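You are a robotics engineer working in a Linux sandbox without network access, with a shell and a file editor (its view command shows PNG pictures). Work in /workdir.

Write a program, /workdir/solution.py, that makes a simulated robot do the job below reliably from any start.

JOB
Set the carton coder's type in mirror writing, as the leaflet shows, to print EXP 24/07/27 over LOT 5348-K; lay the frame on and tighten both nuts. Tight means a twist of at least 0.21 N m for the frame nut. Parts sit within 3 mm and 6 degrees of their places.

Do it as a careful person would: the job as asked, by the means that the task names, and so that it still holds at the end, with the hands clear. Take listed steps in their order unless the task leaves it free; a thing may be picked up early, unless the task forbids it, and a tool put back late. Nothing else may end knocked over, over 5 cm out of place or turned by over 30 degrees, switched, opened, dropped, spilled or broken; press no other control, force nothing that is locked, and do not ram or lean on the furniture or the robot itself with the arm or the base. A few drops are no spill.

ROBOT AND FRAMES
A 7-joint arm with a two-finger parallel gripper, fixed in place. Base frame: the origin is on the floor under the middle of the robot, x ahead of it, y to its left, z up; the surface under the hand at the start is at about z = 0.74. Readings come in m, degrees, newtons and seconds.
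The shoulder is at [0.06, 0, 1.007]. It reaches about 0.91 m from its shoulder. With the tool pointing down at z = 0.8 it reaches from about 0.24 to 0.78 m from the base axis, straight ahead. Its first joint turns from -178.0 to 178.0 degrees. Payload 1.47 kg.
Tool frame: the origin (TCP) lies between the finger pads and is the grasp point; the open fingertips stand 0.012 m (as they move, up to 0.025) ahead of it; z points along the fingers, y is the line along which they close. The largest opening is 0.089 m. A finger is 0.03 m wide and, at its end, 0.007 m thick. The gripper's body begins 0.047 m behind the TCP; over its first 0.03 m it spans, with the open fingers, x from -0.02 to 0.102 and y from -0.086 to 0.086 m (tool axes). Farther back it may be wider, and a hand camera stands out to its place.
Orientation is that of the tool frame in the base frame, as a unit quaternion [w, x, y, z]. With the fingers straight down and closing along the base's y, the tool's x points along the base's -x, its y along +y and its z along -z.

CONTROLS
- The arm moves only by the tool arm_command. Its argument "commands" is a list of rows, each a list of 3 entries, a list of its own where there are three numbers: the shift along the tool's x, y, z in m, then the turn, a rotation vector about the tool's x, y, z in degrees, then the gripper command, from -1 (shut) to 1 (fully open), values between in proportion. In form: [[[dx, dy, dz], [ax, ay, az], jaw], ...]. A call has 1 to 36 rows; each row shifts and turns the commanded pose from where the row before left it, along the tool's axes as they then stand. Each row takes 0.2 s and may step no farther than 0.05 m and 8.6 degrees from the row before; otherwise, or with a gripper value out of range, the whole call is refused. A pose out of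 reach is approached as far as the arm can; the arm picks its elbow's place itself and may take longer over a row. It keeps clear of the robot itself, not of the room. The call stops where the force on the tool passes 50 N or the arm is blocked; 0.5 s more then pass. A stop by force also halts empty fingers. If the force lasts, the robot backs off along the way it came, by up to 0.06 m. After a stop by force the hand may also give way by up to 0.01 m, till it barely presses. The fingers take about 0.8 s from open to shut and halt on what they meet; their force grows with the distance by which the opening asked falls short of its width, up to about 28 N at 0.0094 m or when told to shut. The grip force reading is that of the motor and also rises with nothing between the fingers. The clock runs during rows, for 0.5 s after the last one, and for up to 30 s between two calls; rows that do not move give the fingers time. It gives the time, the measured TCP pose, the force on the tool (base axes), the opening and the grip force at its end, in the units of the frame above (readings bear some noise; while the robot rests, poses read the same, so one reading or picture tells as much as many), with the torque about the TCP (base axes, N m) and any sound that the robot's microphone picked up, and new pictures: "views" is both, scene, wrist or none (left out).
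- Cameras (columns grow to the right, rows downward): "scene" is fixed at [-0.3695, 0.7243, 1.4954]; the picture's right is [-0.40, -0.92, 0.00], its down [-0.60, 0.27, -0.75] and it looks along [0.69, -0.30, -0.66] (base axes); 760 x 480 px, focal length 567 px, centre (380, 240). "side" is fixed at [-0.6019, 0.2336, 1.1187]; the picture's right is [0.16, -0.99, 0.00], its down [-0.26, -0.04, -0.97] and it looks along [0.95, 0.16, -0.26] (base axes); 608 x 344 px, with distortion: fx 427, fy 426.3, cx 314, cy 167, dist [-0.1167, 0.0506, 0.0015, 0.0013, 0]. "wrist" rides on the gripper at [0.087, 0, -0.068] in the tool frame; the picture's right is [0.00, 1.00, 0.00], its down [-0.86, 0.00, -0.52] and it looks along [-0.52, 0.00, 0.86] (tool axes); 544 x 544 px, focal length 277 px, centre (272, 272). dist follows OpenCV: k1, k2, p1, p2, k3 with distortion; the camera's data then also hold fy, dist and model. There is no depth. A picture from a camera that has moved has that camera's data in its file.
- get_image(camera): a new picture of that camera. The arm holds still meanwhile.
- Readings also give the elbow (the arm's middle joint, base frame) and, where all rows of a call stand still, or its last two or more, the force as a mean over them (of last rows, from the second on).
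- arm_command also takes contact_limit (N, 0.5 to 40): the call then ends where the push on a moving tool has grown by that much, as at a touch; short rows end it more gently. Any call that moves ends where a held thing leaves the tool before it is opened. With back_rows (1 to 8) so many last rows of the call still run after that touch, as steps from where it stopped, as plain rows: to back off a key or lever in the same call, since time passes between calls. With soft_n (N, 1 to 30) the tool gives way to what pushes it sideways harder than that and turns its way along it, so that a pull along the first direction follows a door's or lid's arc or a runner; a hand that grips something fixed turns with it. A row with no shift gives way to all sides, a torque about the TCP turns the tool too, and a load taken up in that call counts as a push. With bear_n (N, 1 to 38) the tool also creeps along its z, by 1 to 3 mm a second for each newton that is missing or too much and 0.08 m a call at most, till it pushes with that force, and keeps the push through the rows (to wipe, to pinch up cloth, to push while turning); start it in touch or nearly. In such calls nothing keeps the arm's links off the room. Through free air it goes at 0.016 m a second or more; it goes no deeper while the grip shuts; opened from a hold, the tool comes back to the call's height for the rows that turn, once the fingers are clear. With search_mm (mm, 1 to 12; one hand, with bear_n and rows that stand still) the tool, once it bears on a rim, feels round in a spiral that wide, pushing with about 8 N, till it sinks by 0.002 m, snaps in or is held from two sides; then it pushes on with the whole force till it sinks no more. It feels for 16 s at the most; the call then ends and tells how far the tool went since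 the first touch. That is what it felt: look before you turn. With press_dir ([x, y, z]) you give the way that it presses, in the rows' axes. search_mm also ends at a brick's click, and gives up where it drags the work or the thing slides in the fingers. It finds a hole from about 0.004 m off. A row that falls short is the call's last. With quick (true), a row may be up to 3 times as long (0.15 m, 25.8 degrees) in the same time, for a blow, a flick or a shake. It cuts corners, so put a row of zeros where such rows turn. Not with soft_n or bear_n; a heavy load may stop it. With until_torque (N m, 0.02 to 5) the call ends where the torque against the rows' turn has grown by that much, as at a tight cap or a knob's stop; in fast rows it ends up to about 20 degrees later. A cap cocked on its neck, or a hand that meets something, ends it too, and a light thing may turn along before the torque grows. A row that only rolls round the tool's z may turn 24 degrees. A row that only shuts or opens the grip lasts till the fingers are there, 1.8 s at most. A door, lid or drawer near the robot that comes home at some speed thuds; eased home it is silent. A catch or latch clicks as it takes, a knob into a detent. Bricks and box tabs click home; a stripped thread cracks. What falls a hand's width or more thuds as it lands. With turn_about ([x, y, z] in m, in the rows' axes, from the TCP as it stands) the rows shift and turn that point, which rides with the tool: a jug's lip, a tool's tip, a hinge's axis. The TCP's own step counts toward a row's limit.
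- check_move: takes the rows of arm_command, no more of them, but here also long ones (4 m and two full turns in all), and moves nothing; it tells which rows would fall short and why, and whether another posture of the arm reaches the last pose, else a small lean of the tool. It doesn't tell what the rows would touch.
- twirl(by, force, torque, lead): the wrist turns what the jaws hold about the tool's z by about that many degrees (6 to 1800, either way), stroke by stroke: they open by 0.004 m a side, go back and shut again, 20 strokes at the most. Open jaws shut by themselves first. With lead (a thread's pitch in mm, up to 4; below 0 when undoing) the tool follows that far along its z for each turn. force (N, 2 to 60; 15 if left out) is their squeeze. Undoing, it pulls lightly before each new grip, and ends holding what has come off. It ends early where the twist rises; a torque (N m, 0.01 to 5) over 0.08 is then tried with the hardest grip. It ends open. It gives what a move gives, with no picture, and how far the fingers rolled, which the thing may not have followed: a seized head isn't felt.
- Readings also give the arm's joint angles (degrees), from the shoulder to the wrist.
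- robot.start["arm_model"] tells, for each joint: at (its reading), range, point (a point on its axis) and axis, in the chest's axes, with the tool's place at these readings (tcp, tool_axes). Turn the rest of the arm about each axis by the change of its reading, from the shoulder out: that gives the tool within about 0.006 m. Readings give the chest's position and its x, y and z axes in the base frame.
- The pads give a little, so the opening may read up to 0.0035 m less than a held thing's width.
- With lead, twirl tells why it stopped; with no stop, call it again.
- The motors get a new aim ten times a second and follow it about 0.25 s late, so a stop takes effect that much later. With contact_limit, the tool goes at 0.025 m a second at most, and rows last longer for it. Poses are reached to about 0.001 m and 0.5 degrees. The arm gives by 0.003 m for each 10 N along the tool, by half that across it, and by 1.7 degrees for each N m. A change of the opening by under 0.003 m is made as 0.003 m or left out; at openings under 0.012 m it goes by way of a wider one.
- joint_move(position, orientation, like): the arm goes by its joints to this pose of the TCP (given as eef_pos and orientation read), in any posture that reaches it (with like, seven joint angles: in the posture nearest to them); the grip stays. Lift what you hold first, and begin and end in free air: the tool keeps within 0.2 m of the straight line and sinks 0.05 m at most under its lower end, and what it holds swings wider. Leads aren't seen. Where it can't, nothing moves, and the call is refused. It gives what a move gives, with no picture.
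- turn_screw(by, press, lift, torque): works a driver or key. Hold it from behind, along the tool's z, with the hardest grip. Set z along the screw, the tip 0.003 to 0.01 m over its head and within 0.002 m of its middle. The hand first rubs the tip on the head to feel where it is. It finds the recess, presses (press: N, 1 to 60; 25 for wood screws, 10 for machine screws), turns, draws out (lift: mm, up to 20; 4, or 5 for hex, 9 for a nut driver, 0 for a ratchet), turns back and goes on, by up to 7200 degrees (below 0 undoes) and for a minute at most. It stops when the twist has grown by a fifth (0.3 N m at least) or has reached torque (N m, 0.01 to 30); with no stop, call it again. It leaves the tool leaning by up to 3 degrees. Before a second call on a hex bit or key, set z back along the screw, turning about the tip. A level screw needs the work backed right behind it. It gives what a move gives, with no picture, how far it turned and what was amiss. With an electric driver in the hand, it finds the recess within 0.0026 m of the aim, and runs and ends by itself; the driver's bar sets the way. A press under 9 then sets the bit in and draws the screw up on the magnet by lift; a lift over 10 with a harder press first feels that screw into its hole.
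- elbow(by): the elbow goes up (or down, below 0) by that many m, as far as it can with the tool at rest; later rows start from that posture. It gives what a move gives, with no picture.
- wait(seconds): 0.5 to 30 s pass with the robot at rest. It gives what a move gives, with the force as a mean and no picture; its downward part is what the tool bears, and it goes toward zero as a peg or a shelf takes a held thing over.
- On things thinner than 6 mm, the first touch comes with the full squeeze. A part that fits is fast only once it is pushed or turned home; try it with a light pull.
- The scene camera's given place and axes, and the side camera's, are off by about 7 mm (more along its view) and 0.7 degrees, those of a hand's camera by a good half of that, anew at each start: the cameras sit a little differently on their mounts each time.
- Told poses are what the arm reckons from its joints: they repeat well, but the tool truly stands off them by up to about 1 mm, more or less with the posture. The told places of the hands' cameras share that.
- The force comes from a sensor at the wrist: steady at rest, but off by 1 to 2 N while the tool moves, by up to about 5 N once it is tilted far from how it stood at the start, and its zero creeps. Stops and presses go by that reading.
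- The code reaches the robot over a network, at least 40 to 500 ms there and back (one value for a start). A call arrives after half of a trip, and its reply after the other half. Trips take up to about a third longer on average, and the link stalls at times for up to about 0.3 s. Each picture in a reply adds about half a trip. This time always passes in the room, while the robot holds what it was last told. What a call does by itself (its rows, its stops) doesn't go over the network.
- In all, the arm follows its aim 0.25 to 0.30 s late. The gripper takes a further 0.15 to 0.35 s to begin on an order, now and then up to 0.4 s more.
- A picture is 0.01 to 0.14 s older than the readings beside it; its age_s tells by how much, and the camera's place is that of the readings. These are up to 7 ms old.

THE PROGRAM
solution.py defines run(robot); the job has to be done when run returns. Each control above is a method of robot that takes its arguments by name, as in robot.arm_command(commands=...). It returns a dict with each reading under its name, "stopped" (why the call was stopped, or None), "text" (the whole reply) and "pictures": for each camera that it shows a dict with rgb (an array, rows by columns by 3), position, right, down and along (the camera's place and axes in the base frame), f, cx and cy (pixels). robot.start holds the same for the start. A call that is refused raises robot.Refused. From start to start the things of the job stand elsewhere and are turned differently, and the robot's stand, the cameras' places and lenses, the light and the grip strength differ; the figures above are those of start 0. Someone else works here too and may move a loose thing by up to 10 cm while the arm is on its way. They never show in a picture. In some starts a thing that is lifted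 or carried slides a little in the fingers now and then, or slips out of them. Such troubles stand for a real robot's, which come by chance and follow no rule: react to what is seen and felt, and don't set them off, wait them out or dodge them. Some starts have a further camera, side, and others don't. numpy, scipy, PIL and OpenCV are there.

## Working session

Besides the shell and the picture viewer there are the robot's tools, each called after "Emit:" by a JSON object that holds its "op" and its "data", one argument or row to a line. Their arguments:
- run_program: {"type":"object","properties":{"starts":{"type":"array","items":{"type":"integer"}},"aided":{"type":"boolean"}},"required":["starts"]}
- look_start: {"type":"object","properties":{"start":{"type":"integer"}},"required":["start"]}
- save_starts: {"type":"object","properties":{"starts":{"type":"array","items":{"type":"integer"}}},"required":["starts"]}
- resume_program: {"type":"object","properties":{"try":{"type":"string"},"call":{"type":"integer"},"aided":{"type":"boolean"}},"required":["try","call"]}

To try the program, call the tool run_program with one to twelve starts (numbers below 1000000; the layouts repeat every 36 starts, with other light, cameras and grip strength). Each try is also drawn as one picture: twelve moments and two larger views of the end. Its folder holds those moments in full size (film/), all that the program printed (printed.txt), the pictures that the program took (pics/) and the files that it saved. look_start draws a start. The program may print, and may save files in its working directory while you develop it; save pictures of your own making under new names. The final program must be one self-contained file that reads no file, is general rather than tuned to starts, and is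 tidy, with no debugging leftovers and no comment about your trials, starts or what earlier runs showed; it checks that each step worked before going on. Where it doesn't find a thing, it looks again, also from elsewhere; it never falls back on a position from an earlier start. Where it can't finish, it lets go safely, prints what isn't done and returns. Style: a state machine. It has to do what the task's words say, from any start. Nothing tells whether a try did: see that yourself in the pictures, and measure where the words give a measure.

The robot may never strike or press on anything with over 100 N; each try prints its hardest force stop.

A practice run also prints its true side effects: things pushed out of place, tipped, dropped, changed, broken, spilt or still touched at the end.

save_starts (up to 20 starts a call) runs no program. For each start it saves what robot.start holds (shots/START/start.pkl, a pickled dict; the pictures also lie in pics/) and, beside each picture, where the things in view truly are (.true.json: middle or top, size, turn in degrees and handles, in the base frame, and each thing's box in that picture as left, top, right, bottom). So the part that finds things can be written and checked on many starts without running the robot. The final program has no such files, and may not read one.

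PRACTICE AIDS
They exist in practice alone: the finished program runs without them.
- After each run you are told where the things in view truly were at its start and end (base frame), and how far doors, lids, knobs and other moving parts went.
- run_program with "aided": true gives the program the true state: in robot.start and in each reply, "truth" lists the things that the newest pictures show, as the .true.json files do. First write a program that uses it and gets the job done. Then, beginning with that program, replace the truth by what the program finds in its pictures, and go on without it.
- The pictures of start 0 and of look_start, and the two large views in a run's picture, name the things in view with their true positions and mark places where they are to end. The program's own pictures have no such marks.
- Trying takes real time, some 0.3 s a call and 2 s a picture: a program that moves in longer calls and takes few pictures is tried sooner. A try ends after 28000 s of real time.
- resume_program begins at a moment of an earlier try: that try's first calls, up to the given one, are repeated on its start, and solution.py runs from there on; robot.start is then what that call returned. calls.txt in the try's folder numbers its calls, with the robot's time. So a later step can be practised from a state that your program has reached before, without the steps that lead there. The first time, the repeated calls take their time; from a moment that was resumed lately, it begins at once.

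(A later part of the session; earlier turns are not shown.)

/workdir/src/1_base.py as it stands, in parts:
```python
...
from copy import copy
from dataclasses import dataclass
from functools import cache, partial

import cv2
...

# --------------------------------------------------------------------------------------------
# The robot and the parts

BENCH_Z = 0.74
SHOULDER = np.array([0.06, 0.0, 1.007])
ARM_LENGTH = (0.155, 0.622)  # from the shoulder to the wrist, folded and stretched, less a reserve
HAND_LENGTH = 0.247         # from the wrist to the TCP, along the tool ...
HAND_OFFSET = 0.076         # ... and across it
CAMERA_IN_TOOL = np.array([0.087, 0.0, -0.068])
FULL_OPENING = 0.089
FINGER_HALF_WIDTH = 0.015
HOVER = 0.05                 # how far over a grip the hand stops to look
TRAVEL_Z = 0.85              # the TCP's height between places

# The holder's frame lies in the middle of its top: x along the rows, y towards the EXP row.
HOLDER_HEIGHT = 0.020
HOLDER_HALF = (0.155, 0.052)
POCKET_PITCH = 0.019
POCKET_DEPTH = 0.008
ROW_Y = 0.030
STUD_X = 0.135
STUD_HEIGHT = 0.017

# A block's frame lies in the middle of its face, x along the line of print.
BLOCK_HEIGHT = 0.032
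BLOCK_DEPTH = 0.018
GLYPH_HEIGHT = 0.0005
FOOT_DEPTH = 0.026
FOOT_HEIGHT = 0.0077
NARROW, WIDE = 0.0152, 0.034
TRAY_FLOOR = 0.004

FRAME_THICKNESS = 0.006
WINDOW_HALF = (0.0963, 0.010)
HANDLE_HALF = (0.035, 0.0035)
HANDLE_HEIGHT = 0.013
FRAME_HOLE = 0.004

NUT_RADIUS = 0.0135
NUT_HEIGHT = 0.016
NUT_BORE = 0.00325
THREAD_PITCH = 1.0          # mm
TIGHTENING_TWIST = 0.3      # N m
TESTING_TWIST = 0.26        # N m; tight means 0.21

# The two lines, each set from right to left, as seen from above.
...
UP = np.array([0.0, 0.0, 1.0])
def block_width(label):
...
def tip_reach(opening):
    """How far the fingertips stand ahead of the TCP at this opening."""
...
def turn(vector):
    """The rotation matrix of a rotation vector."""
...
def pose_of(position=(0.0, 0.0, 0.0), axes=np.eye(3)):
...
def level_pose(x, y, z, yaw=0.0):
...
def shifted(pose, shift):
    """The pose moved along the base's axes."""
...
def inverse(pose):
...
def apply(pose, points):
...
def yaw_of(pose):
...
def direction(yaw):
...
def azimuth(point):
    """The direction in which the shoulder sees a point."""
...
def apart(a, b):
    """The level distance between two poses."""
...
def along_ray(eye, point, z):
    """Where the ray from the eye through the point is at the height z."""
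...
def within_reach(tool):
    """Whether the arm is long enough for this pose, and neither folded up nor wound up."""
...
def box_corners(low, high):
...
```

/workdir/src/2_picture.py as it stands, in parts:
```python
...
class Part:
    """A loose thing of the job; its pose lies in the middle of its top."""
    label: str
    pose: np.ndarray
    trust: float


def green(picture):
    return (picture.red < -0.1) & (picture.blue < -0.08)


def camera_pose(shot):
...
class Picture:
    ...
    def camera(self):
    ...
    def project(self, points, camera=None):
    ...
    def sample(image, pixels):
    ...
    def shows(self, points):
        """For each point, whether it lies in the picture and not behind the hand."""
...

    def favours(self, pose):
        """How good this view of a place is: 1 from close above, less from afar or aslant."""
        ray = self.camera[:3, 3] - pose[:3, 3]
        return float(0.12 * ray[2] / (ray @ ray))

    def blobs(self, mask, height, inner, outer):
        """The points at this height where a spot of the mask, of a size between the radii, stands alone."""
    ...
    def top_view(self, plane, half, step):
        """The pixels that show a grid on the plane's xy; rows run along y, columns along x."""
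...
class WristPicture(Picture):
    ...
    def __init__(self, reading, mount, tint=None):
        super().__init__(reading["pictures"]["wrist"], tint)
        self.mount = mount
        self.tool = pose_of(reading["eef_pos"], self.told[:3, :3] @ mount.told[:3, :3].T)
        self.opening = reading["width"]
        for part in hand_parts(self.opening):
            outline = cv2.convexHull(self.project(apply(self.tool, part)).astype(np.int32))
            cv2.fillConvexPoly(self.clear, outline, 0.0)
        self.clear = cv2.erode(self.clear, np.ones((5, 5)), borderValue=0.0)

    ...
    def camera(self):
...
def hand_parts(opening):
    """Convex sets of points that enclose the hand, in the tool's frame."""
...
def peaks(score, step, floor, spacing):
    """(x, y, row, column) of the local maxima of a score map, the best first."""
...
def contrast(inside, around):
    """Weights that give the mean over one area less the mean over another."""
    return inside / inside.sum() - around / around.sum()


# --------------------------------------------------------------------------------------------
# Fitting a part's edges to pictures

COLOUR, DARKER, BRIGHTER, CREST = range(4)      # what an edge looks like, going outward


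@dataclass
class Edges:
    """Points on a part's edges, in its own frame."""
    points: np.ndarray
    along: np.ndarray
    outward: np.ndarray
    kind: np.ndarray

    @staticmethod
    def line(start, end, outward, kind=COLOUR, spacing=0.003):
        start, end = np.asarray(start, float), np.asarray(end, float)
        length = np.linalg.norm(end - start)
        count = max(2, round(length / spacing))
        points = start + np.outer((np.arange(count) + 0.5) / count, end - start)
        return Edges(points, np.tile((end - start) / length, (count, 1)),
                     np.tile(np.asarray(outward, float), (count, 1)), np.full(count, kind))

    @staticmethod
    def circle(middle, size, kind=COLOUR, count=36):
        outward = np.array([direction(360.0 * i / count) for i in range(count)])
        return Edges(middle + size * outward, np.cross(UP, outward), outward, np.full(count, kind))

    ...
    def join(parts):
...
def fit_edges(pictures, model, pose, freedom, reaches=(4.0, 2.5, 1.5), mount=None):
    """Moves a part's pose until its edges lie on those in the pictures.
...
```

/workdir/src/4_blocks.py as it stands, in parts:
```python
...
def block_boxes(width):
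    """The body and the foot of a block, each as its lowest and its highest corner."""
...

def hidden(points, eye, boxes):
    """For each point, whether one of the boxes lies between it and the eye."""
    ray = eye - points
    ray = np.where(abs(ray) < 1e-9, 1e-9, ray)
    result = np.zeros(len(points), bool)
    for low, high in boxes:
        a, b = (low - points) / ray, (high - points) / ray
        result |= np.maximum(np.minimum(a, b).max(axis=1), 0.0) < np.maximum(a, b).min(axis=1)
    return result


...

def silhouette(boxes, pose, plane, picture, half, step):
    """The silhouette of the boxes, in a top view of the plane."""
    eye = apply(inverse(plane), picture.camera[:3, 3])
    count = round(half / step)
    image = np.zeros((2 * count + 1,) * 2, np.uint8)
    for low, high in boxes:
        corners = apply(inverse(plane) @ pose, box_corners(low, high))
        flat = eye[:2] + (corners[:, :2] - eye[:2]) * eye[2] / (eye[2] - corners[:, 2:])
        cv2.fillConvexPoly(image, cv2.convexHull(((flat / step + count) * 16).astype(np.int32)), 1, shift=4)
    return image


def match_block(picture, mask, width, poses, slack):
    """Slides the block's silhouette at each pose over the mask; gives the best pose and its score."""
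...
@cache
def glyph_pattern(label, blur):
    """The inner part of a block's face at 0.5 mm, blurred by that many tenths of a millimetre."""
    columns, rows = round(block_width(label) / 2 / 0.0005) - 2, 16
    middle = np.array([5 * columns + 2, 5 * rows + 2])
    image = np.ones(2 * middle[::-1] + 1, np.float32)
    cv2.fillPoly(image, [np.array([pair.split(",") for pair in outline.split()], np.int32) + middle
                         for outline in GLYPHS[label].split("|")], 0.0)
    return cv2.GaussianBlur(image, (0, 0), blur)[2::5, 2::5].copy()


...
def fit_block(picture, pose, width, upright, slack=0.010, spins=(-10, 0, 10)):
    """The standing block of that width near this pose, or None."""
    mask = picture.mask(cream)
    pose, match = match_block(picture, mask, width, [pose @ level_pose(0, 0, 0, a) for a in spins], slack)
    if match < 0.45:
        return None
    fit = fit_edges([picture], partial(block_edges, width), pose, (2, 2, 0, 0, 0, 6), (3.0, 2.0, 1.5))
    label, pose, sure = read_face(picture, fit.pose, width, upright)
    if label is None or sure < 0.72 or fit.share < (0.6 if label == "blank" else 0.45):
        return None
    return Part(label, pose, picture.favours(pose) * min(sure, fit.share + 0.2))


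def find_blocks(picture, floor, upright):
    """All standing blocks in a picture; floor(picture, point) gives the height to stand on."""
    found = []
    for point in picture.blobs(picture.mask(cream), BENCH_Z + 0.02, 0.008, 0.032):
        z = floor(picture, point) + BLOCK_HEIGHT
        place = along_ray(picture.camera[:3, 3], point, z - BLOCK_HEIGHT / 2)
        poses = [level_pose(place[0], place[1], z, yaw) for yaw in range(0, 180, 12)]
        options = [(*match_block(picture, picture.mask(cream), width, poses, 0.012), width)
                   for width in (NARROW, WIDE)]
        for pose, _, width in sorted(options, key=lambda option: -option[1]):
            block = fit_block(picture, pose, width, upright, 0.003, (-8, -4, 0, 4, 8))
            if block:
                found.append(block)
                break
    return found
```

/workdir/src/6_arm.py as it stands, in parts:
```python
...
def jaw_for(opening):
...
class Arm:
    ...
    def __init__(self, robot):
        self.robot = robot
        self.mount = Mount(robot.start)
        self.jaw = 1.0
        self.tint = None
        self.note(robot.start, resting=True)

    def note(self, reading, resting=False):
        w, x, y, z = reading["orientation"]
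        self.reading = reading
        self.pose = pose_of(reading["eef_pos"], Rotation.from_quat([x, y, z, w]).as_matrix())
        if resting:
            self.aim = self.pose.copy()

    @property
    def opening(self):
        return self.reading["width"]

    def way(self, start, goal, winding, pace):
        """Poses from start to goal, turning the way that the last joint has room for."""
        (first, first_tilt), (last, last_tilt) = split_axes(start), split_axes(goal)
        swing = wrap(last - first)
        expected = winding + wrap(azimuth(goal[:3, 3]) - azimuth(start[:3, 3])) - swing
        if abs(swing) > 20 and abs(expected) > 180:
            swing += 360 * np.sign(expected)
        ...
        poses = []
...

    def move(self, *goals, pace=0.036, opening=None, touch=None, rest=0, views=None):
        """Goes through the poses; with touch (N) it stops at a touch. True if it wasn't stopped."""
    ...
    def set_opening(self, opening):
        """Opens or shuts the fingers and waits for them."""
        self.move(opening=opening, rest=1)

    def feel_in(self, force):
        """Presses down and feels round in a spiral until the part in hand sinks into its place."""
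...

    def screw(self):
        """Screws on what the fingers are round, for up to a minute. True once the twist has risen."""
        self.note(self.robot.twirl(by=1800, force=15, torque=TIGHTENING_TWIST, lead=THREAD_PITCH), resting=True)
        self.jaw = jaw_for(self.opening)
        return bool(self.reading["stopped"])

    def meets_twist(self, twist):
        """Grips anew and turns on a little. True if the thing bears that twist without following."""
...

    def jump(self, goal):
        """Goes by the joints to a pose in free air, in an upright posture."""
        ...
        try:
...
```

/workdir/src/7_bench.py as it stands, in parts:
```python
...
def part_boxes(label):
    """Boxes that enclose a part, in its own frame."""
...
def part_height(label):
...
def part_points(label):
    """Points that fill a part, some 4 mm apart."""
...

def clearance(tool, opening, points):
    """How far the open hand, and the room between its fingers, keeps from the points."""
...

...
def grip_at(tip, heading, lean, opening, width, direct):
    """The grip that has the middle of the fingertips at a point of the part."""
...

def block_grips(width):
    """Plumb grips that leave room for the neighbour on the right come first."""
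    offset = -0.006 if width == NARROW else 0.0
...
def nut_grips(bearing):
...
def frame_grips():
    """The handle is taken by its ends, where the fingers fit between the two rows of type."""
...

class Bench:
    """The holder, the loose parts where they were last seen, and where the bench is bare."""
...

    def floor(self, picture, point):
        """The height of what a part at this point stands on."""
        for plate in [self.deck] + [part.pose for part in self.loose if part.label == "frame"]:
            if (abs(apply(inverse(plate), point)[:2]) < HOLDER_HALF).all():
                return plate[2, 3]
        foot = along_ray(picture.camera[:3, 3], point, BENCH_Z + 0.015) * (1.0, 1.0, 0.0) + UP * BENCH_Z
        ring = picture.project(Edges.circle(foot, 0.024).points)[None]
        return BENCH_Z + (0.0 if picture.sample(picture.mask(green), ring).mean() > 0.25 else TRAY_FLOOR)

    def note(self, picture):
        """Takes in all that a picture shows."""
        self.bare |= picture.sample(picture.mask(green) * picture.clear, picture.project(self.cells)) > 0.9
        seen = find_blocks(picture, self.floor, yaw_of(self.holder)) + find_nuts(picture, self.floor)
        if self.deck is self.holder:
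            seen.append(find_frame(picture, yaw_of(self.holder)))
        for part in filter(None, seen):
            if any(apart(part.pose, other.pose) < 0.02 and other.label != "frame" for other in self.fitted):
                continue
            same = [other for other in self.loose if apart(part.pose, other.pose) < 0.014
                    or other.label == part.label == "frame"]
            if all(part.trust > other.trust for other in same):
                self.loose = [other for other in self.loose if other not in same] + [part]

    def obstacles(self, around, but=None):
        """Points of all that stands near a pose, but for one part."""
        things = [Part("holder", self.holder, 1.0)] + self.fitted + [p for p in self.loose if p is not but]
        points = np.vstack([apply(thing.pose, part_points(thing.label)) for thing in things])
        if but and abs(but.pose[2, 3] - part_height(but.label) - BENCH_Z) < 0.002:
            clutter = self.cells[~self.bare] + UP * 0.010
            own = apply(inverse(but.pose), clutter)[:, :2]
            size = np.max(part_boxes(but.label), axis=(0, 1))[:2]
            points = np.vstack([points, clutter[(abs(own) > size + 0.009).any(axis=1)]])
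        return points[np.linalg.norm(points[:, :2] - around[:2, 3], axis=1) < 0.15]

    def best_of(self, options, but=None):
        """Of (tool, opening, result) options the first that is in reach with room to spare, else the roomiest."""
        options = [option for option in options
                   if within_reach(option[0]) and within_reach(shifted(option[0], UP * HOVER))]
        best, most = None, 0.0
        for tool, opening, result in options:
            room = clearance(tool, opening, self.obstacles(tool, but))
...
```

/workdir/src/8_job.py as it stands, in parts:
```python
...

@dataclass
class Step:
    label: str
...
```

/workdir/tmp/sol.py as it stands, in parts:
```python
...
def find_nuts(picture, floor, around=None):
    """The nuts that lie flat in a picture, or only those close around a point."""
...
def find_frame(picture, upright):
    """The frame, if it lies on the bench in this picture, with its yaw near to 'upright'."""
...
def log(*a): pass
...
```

View /workdir/tmp/m1.png

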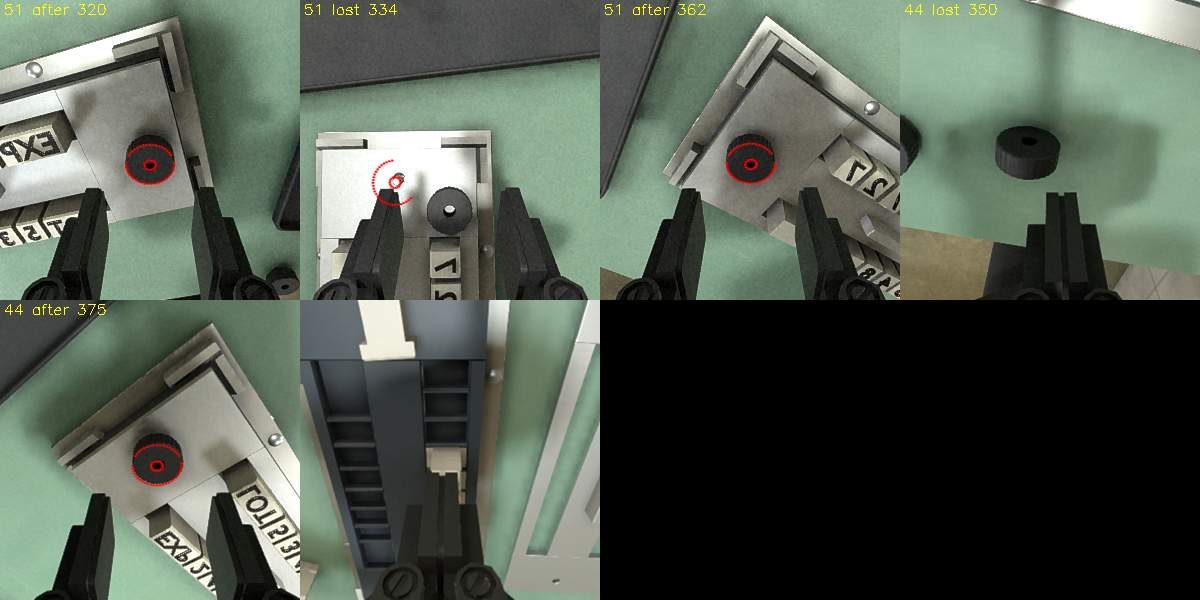

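```bash
cd /workdir
python3 - <<'E'
p='src/4_blocks.py'; s=open(p).read()
a=s.index('def silhouette'); b=s.index('@cache\ndef glyph_pattern')
s=s[:a]+s[b:]
s=s.replace("pose, match = match_block(picture, mask, width, [pose @ level_pose(0, 0, 0, a) for a in spins], slack)",
 "pose, match = match_shape(picture, mask, block_solids(width), [pose @ level_pose(0, 0, 0, a) for a in spins], slack)")
s=s.replace("options = [(*match_block(picture, picture.mask(cream), width, poses, 0.012), width)","options = [(*match_shape(picture, picture.mask(cream), block_solids(width), poses, 0.012), width)")
s=s.replace('''def hidden(points, eye, boxes):''','''def block_solids(width):
    return [box_corners(low, high) for low, high in block_boxes(width)]


def hidden(points, eye, boxes):''')
open(p,'w').write(s)

p='src/2_picture.py'; s=open(p).read()
s=s.replace('''    return inside / inside.sum() - around / around.sum()
''','''    return inside / inside.sum() - around / around.sum()


def silhouette(solids, pose, plane, picture, half, step):
    """The silhouette of convex sets of points, in a top view of the plane."""
    eye = apply(inverse(plane), picture.camera[:3, 3])
    count = round(half / step)
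    image = np.zeros((2 * count + 1,) * 2, np.uint8)
    for solid in solids:
        corners = apply(inverse(plane) @ pose, solid)
        flat = eye[:2] + (corners[:, :2] - eye[:2]) * eye[2] / (eye[2] - corners[:, 2:])
        cv2.fillConvexPoly(image, cv2.convexHull(((flat / step + count) * 16).astype(np.int32)), 1, shift=4)
    return image


def match_shape(picture, mask, solids, poses, slack):
    """Slides a small part's silhouette at each pose over the mask; gives the best pose and its score."""
    step, half = 0.001, 0.046
    plane = pose_of(apply(poses[0], solids[0].mean(axis=0)))
    view = picture.sample((mask - 0.5) * picture.clear, picture.top_view(plane, (half + slack,) * 2, step))
    options = []
    for pose in poses:
        inside = silhouette(solids, pose, plane, picture, half, step)
        around = cv2.dilate(inside, np.ones((11, 11))) - inside
        core = cv2.erode(inside, np.ones((11, 11)))
        kernel = contrast(inside - 0.7 * core, around).astype(np.float32)
        _, score, _, (column, row) = cv2.minMaxLoc(cv2.matchTemplate(view, kernel, cv2.TM_CCORR))
        options.append((shifted(pose, (column * step - slack, row * step - slack, 0.0)), score))
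    return max(options, key=lambda option: option[1])
''')
s=s.replace('''    def favours(self, pose):''','''    def without(self, solids):
        """The same view with whatever these convex sets of points cover left out."""
        other = copy(self)
        other.clear = self.clear.copy()
        for solid in solids:
            cv2.fillConvexPoly(other.clear, cv2.convexHull(np.int32(self.project(solid).round())), 0.0)
        return other

    def favours(self, pose):''')
s=s.replace('''        for part in hand_parts(self.opening):
            outline = cv2.convexHull(self.project(apply(self.tool, part)).astype(np.int32))
            cv2.fillConvexPoly(self.clear, outline, 0.0)
        self.clear = cv2.erode(self.clear, np.ones((5, 5)), borderValue=0.0)''','''        clear = self.without([apply(self.tool, part) for part in hand_parts(self.opening)]).clear
        self.clear = cv2.erode(clear, np.ones((5, 5)), borderValue=0.0)''')
s=s.replace('''    trust: float

''','''    trust: float

    @property
    def upright(self):
        return self.pose[2, 2] > 0.9999

''',1)
open(p,'w').write(s)

open('src/5_tumbled.py','w').write('''

# --------------------------------------------------------------------------------------------
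# Blocks and nuts that have fallen

def part_solids(label):
    """The convex sets of points that make up a part, in its own frame."""
    if label == "nut":
        rim = Edges.circle(np.zeros(3), NUT_RADIUS, count=24).points
        return [np.vstack([rim, rim - UP * NUT_HEIGHT])]
    return [box_corners(low, high) for low, high in part_boxes(label)]


def underside(part):
    """The height of a part's lowest point."""
    return apply(part.pose, np.vstack(part_solids(part.label)))[:, 2].min()


def resting(label, tilt):
    """The pose of a part that is tilted by this rotation vector and touches the floor at the origin."""
    pose = pose_of(axes=turn(tilt))
    x, y, _ = apply(pose, -UP * part_height(label) / 2)
    return shifted(pose, (-x, -y, -underside(Part(label, pose, 0.0))))


def lying_tilts(label):
    """The ways in which a part can lie on its side."""
    flank = 90 + np.degrees(np.arctan2((FOOT_DEPTH - BLOCK_DEPTH) / 2, BLOCK_HEIGHT - FOOT_HEIGHT))
    return [(0.0, 90.0, 0.0)] if label == "nut" else [(0.0, 90.0, 0.0), (flank, 0.0, 0.0)]


def dark_grey(picture):
    return cv2.medianBlur(np.uint8((picture.bright < 0.55) & ~green(picture)), 3)


def nut_outline(pose, picture):
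    """The silhouette of a nut that lies in any way."""
    points = part_solids("nut")[0]
    hull = points[cv2.convexHull(np.float32(picture.project(apply(pose, points))), returnPoints=False)[:, 0]]
    return Edges.join([Edges.line(a, b, (a + b + UP * NUT_HEIGHT) / 2, COLOUR)
                       for a, b in zip(hull, np.roll(hull, -1, axis=0))])


def fit_fallen(pictures, label, pose, freedom):
    model = nut_outline if label == "nut" else partial(block_edges, block_width(label))
    return fit_edges(pictures, model, pose, freedom, (6.0, 3.0, 2.0, 1.5))


def fallen_poses(picture, label, point, floor):
    """For each way of resting on that floor, the pose near the point that suits the picture best, with its score."""
    mask = picture.mask(dark_grey if label == "nut" else cream)
    x, y, _ = along_ray(picture.camera[:3, 3], point, floor + 0.012)
    tilts = lying_tilts(label) + ([] if label == "nut" else [(180.0, 0.0, 0.0), (0.0, 0.0, 0.0)])
    lies = [resting(label, tilt) for tilt in tilts]
    return [match_shape(picture, mask, part_solids(label),
                        [level_pose(x, y, floor, yaw) @ lie for yaw in range(first, first + 180, 10)], 0.012)
            for lie in lies for first in (0, 180)]


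def spot_fallen(picture, label, floor):
    """The points where the picture may show such a part fallen over, the likeliest first."""
    spots = []
    for point in picture.blobs(picture.mask(dark_grey if label == "nut" else cream), BENCH_Z + 0.02, 0.008, 0.032):
        pose, score = max(fallen_poses(picture, label, point, floor(picture, point)), key=lambda option: option[1])
        log("spot", pose, score)
        if score > 0.5:
            spots.append((apply(pose, -UP * part_height(label) / 2), score))
    return [point for point, _ in sorted(spots, key=lambda spot: -spot[1])]


def find_fallen(pictures, label, point, floors):
    """The part near the point, in whatever pose several views agree on, or None."""
    starts = [option for floor in floors for option in fallen_poses(pictures[0], label, point, floor)]
    top = max(score for _, score in starts)
    freedom = (3, 3, 3, 8, 8, 0 if label == "nut" else 8)
    fits = [(fit_fallen(pictures, label, pose, freedom), score) for pose, score in starts if score > top - 0.25]
    fit, _ = max(fits, key=lambda option: option[0].share + 0.3 * option[1])
    log("fallen", fit.pose, fit.share, fit.count, [(round(f.share, 2), round(s, 2)) for f, s in fits])
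    return Part(label, fit.pose, 0.0) if fit.share > 0.5 and fit.count > 60 else None
''')

p='src/7_bench.py'; s=open(p).read()
a=s.index('def clearance'); b=s.index('@dataclass\nclass Grip')
s=s[:a]+'''def hand_boxes(opening):
    """Boxes round the fingertips, their links and the hand's body; the room between the fingers is inside."""
    half, tip = opening / 2, tip_reach(opening)
    return (((-0.015, -half - 0.009, tip - 0.022), (0.015, half + 0.009, tip)),
            ((-0.017, -half - 0.018, tip - 0.045), (0.017, half + 0.018, tip - 0.022)),
            ((-0.022, -half - 0.034, -0.05), (0.022, half + 0.034, tip - 0.045)),
            ((-0.03, -0.086, -0.15), (0.11, 0.086, -0.047)))


def clearance(tool, opening, points):
    """How far the open hand keeps from the points."""
    local = apply(inverse(tool), points)
    return min(np.linalg.norm(np.maximum(np.maximum(low - local, local - high), 0.0), axis=1).min(initial=1.0)
               for low, high in hand_boxes(opening))


def keeps_off(tool, opening, floor):
    """Whether the fingers stay over the floor, and the hand's body and the wrist over the bench."""
    fingers, *_, body = (apply(tool, box_corners(*box))[:, 2].min() for box in hand_boxes(opening))
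    return fingers > floor + 0.0008 and body > BENCH_Z + 0.006 and -tool[2, 2] > np.cos(np.radians(MOST_LEAN))


'''+s[b:]
s=s.replace('''class Bench:''','''def turning_grips(label):
    """Grips from all round a fallen block or nut, those halfway between its top and its side first."""
    height = part_height(label)
    length, depth = (2 * NUT_RADIUS,) * 2 if label == "nut" else (block_width(label), BLOCK_DEPTH)
    leans = (60, 70, 50, 90) if label == "nut" else (45, 52, 38, 60, 30, 90, 75, 105, 15, 0, 135, 142, 128, 150, 180)
    grips = []
    for lean, sense, heading in product(leans, (1, -1), (0.0, 180.0) if label == "nut" else (0.0, 180.0, 90.0, -90.0)):
        along, across = (length, depth) if heading % 180 == 0 else (depth, length)
        sine, cosine = np.sin(np.radians(lean)), abs(np.cos(np.radians(lean)))
        deepest = height - (0.002 if label == "nut" else 0.005)
        if label != "nut" and heading % 180 == 0:
            if lean > 90:
                continue
            overhang = max(2 * FINGER_HALF_WIDTH * cosine - along + 0.003, 0.0)
            deepest = min(deepest, height - FOOT_HEIGHT - 0.002 + overhang * sine / max(cosine, 0.1))
        drop = deepest - FINGER_HALF_WIDTH * sine if lean <= 90 else 0.004 + FINGER_HALF_WIDTH * sine
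        side = min(along / 2 - 0.0025, 0.012) - FINGER_HALF_WIDTH * cosine
        grips.append(grip_at(sense * side * direction(heading) - UP * drop, heading, sense * lean,
                             across + 0.014, across, False))
    return grips


def release_tilts(label, grip):
    """Tilts about the fingers' line from which a part that is let go drops back onto its foot."""
    hinge = grip.hold[:3, 1]
    half = NUT_RADIUS if label == "nut" else block_width(label) / 2 if abs(hinge[1]) > 0.7 else FOOT_DEPTH / 2
    limit = np.degrees(np.arctan2(half, part_height(label) / 2)) - 14
    return [sense * angle * hinge for angle in (5, 10, 18, 26, 34) if angle < limit for sense in (1, -1)]


class Bench:''')
a=s.index('    def floor(self, picture, point):')
s=s[:a]+'''    def floor(self, picture, point):
        """The height of what a part at this point stands on."""
        for plate in [self.deck] + [part.pose for part in self.loose if part.label == "frame"]:
            if (abs(apply(inverse(plate), point)[:2]) < HOLDER_HALF).all():
                return plate[2, 3]
        foot = along_ray(picture.camera[:3, 3], point, BENCH_Z + 0.015) * (1.0, 1.0, 0.0) + UP * BENCH_Z
        ring = picture.project(Edges.circle(foot, 0.024).points)[None]
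        in_tray = picture.sample(picture.mask(green), ring).mean() < 0.25 \\
            and np.percentile(picture.sample(picture.bright, ring), 25) < 0.7
        return BENCH_Z + TRAY_FLOOR * in_tray

    def note(self, picture):
        """Takes in all that a picture shows."""
        self.bare |= picture.sample(picture.mask(green) * picture.clear, picture.project(self.cells)) > 0.9
        self.loose = [part for part in self.loose if not is_gone(picture, part)]
        seen = find_blocks(picture, self.floor, yaw_of(self.holder)) + find_nuts(picture, self.floor)
        if self.deck is self.holder:
            seen.append(find_frame(picture, yaw_of(self.holder)))
        for part in filter(None, seen):
            if any(apart(part.pose, other.pose) < 0.014 and other.label != "frame" for other in self.fitted):
                continue
            same = [other for other in self.loose if (other.label == "frame") == (part.label == "frame")
                    and (part.label == "frame" or apart(part.pose, other.pose) < 0.014)]
            if all(part.trust > other.trust or apart(part.pose, other.pose) > 0.014 for other in same):
                self.loose = [other for other in self.loose if other not in same] + [part]

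    def unknown_in(self, picture):
        """The picture with the known blocks and nuts left out."""
        return picture.without([apply(part.pose, solid + 0.0012 * np.sign(solid - solid.mean(axis=0)))
                                for part in self.fitted + self.loose if part.label != "frame"
                                for solid in part_solids(part.label)])

    def move_holder(self, holder):
        change = holder @ inverse(self.holder)
        for part in self.fitted:
            part.pose = change @ part.pose
        self.holder = holder

    # ---- planning grips and places

    def obstacles(self, part):
        """Points of all that stands near a part."""
        things = [Part("holder", self.holder, 1.0)] + self.fitted + [p for p in self.loose if p is not part]
        points = np.vstack([apply(thing.pose, part_points(thing.label)) for thing in things])
        if underside(part) < BENCH_Z + 0.002:
            clutter = self.cells[~self.bare] + UP * 0.010
            own, boxes = apply(inverse(part.pose), clutter), part_boxes(part.label)
            beyond = (own < np.min(boxes, axis=(0, 1)) - 0.009) | (own > np.max(boxes, axis=(0, 1)) + 0.009)
            points = np.vstack([points, clutter[beyond.any(axis=1)]])
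        return points[np.linalg.norm(points[:, :2] - part.pose[:2, 3], axis=1) < 0.18]

    def rooms(self, part, grips):
        """Yields each of the grips that the arm can reach, with the room that the hand then has."""
        points, floor = None, underside(part)
        for grip in grips:
            tool = part.pose @ grip.hold
            if keeps_off(tool, grip.width, floor) and within_reach(tool) and within_reach(shifted(tool, UP * HOVER)):
                points = self.obstacles(part) if points is None else points
                yield grip, clearance(tool, grip.opening, points)

    def allows(self, part, grips, room=0.0015):
        return any(found > room for _, found in self.rooms(part, grips))

    def grips_for(self, part):
        """The grips that are worth trying on a part, the best first."""
        if part.upright or part.label == "frame":
            options = list(self.rooms(part, upright_grips(part)))
            roomy = [grip for grip, room in options if room > 0.0035]
            return roomy or [grip for grip, room in sorted(options, key=lambda option: -option[1]) if room > 0]
        grips = [grip for grip, room in self.rooms(part, turning_grips(part.label)) if room > 0.0015]
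        return [grip for grip in grips if self.standing_place(part.label, grip) is not None] \\
            or list(islice((grip for grip in grips if self.lying_place(part.label, grip) is not None), 2))

    def spots(self):
        """Free places to put a part down on: the ends of the holder, and the most open places of the bench."""
        spots = [self.deck @ level_pose(x, y, 0.0) for y in (-0.033, 0.033) for x in (-0.119, 0.119)]
        room = cv2.distanceTransform(np.uint8(self.bare), cv2.DIST_L2, 5) * 0.003
        room[abs(np.linalg.norm(self.cells[..., :2] - SHOULDER[:2], axis=-1) - 0.46) > 0.16] = 0.0
        spots += [level_pose(*self.cells[row, column], yaw_of(self.holder))
                  for _, _, row, column in peaks(room, 0.003, 0.035, 0.04)[:5]]
        taken = np.vstack([apply(part.pose, part_points(part.label)) for part in self.loose] + [SHOULDER])
        return [spot for spot in spots if np.linalg.norm(taken - spot[:3, 3], axis=1).min() > 0.028]

    def places(self, label, grip, tilts):
        """Yields the spots, with their yaws, and the poses in which a part in this grip can be put down on them."""
        lies = [resting(label, tilt) for tilt in tilts]
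        lies = [lie for lie in lies if -(lie @ grip.hold)[2, 2] > np.cos(np.radians(MOST_LEAN))]
        for lie, spot, yaw in product(lies, self.spots() if lies else (), (0, 180, 90, -90, 45, -45, 135, -135)):
            turned = spot @ level_pose(0, 0, 0, yaw)
            if self.allows(Part(label, turned @ lie, 0.0), [replace(grip, opening=grip.width + RELEASE_ROOM)]):
                yield turned, turned @ lie

    def standing_place(self, label, grip):
        """Where a part in this grip can be stood up, so that a plumb hand can take it from there."""
        for spot, place in self.places(label, grip, [np.zeros(3)] + release_tilts(label, grip)):
            stood = Part(label, shifted(spot, UP * part_height(label)), 0.0)
            if self.allows(stood, [other for other in upright_grips(stood) if other.direct], 0.0035):
                return place
        return None

    def lying_place(self, label, grip):
        """Where a part in this grip can be laid, so that another grip can stand it up."""
        righting = [other for other in turning_grips(label) if self.standing_place(label, other) is not None]
        tilts = [sense * np.array(tilt) for tilt in lying_tilts(label) for sense in (1, -1)]
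        tilts += [tilt * (1 + 12 * sense / np.linalg.norm(tilt)) for tilt in tilts for sense in (1, -1)]
        return next((place for _, place in self.places(label, grip, tilts)
                     if self.allows(Part(label, place, 0.0), righting)), None)
'''
s=s.replace('''def turning_grips(label):''','''def upright_grips(part):
    if part.label == "nut":
        return nut_grips(azimuth(part.pose[:3, 3]) - yaw_of(part.pose))
    return frame_grips() if part.label == "frame" else block_grips(block_width(part.label))


@cache
def turning_grips(label):''')
s=s.replace("def block_grips(width):","@cache\ndef block_grips(width):")
s=s.replace('''class Bench:''','''def is_gone(picture, part):
    """Whether a good view of a part's place shows something else there."""
    if part.label == "frame" or picture.favours(part.pose) < 0.25:
        return False
    points = apply(part.pose, part_points(part.label))
    looks = 1 - picture.mask(green) if part.label == "nut" else picture.mask(cream)
    return picture.shows(points).all() and picture.sample(looks, picture.project(points)[None]).mean() < 0.3


class Bench:''')
open(p,'w').write(s)

p='src/1_base.py'; s=open(p).read()
s=s.replace("from dataclasses import dataclass\nfrom functools import cache, partial\n","from dataclasses import dataclass, replace\nfrom functools import cache, partial\nfrom itertools import islice, product\n")
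s=s.replace("HOVER = 0.05  ","MOST_LEAN = 51.0             # beyond this the wrist comes too near to the bench\nRELEASE_ROOM = 0.012         # how far the fingers open to let go\nHOVER = 0.05  ")
open(p,'w').write(s)

p='src/6_arm.py'; s=open(p).read()
a=s.index('    def screw(self):'); b=s.index('    def jump(self')
s=s[:a]+'''    def screw(self):
        """Screws on what the fingers are round, for up to a minute. True if it stood fast against the full twist."""
        self.note(self.robot.twirl(by=1800, force=15, torque=TIGHTENING_TWIST, lead=THREAD_PITCH), resting=True)
        self.jaw = jaw_for(self.opening)
        return "torque asked for" in (self.reading["stopped"] or "") and abs(self.reading["fingers rolled"]) < 8

'''+s[b:]
s=s.replace('''        self.tint = None
        self.note''','''        self.tint = None
        self.slipped_at = None      # where a held part left the fingers
        self.note''')
s=s.replace('''        if resting:
''','''        if "left the tool" in (reading.get("stopped") or ""):
            self.slipped_at = self.pose
        if resting:
''')
s=s.replace('''        self.move(opening=opening, rest=1)
''','''        self.move(opening=opening, rest=1)
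        self.slipped_at = None
''')
s=s.replace('''    def way(self, start''','''    @property
    def holding(self):
        return self.jaw == -1.0 and self.opening > 0.006 and self.slipped_at is None

    def way(self, start''')
open(p,'w').write(s)
p='src/1_base.py'; s=open(p).read()
s=s.replace("TIGHTENING_TWIST = 0.3      # N m\nTESTING_TWIST = 0.26        # N m; tight means 0.21\n","TIGHTENING_TWIST = 0.3      # N m; tight means 0.21\n")
open(p,'w').write(s)
E
grep -n "def candidates" src/8_job.py
```

```text
119:    def candidates(self):
```

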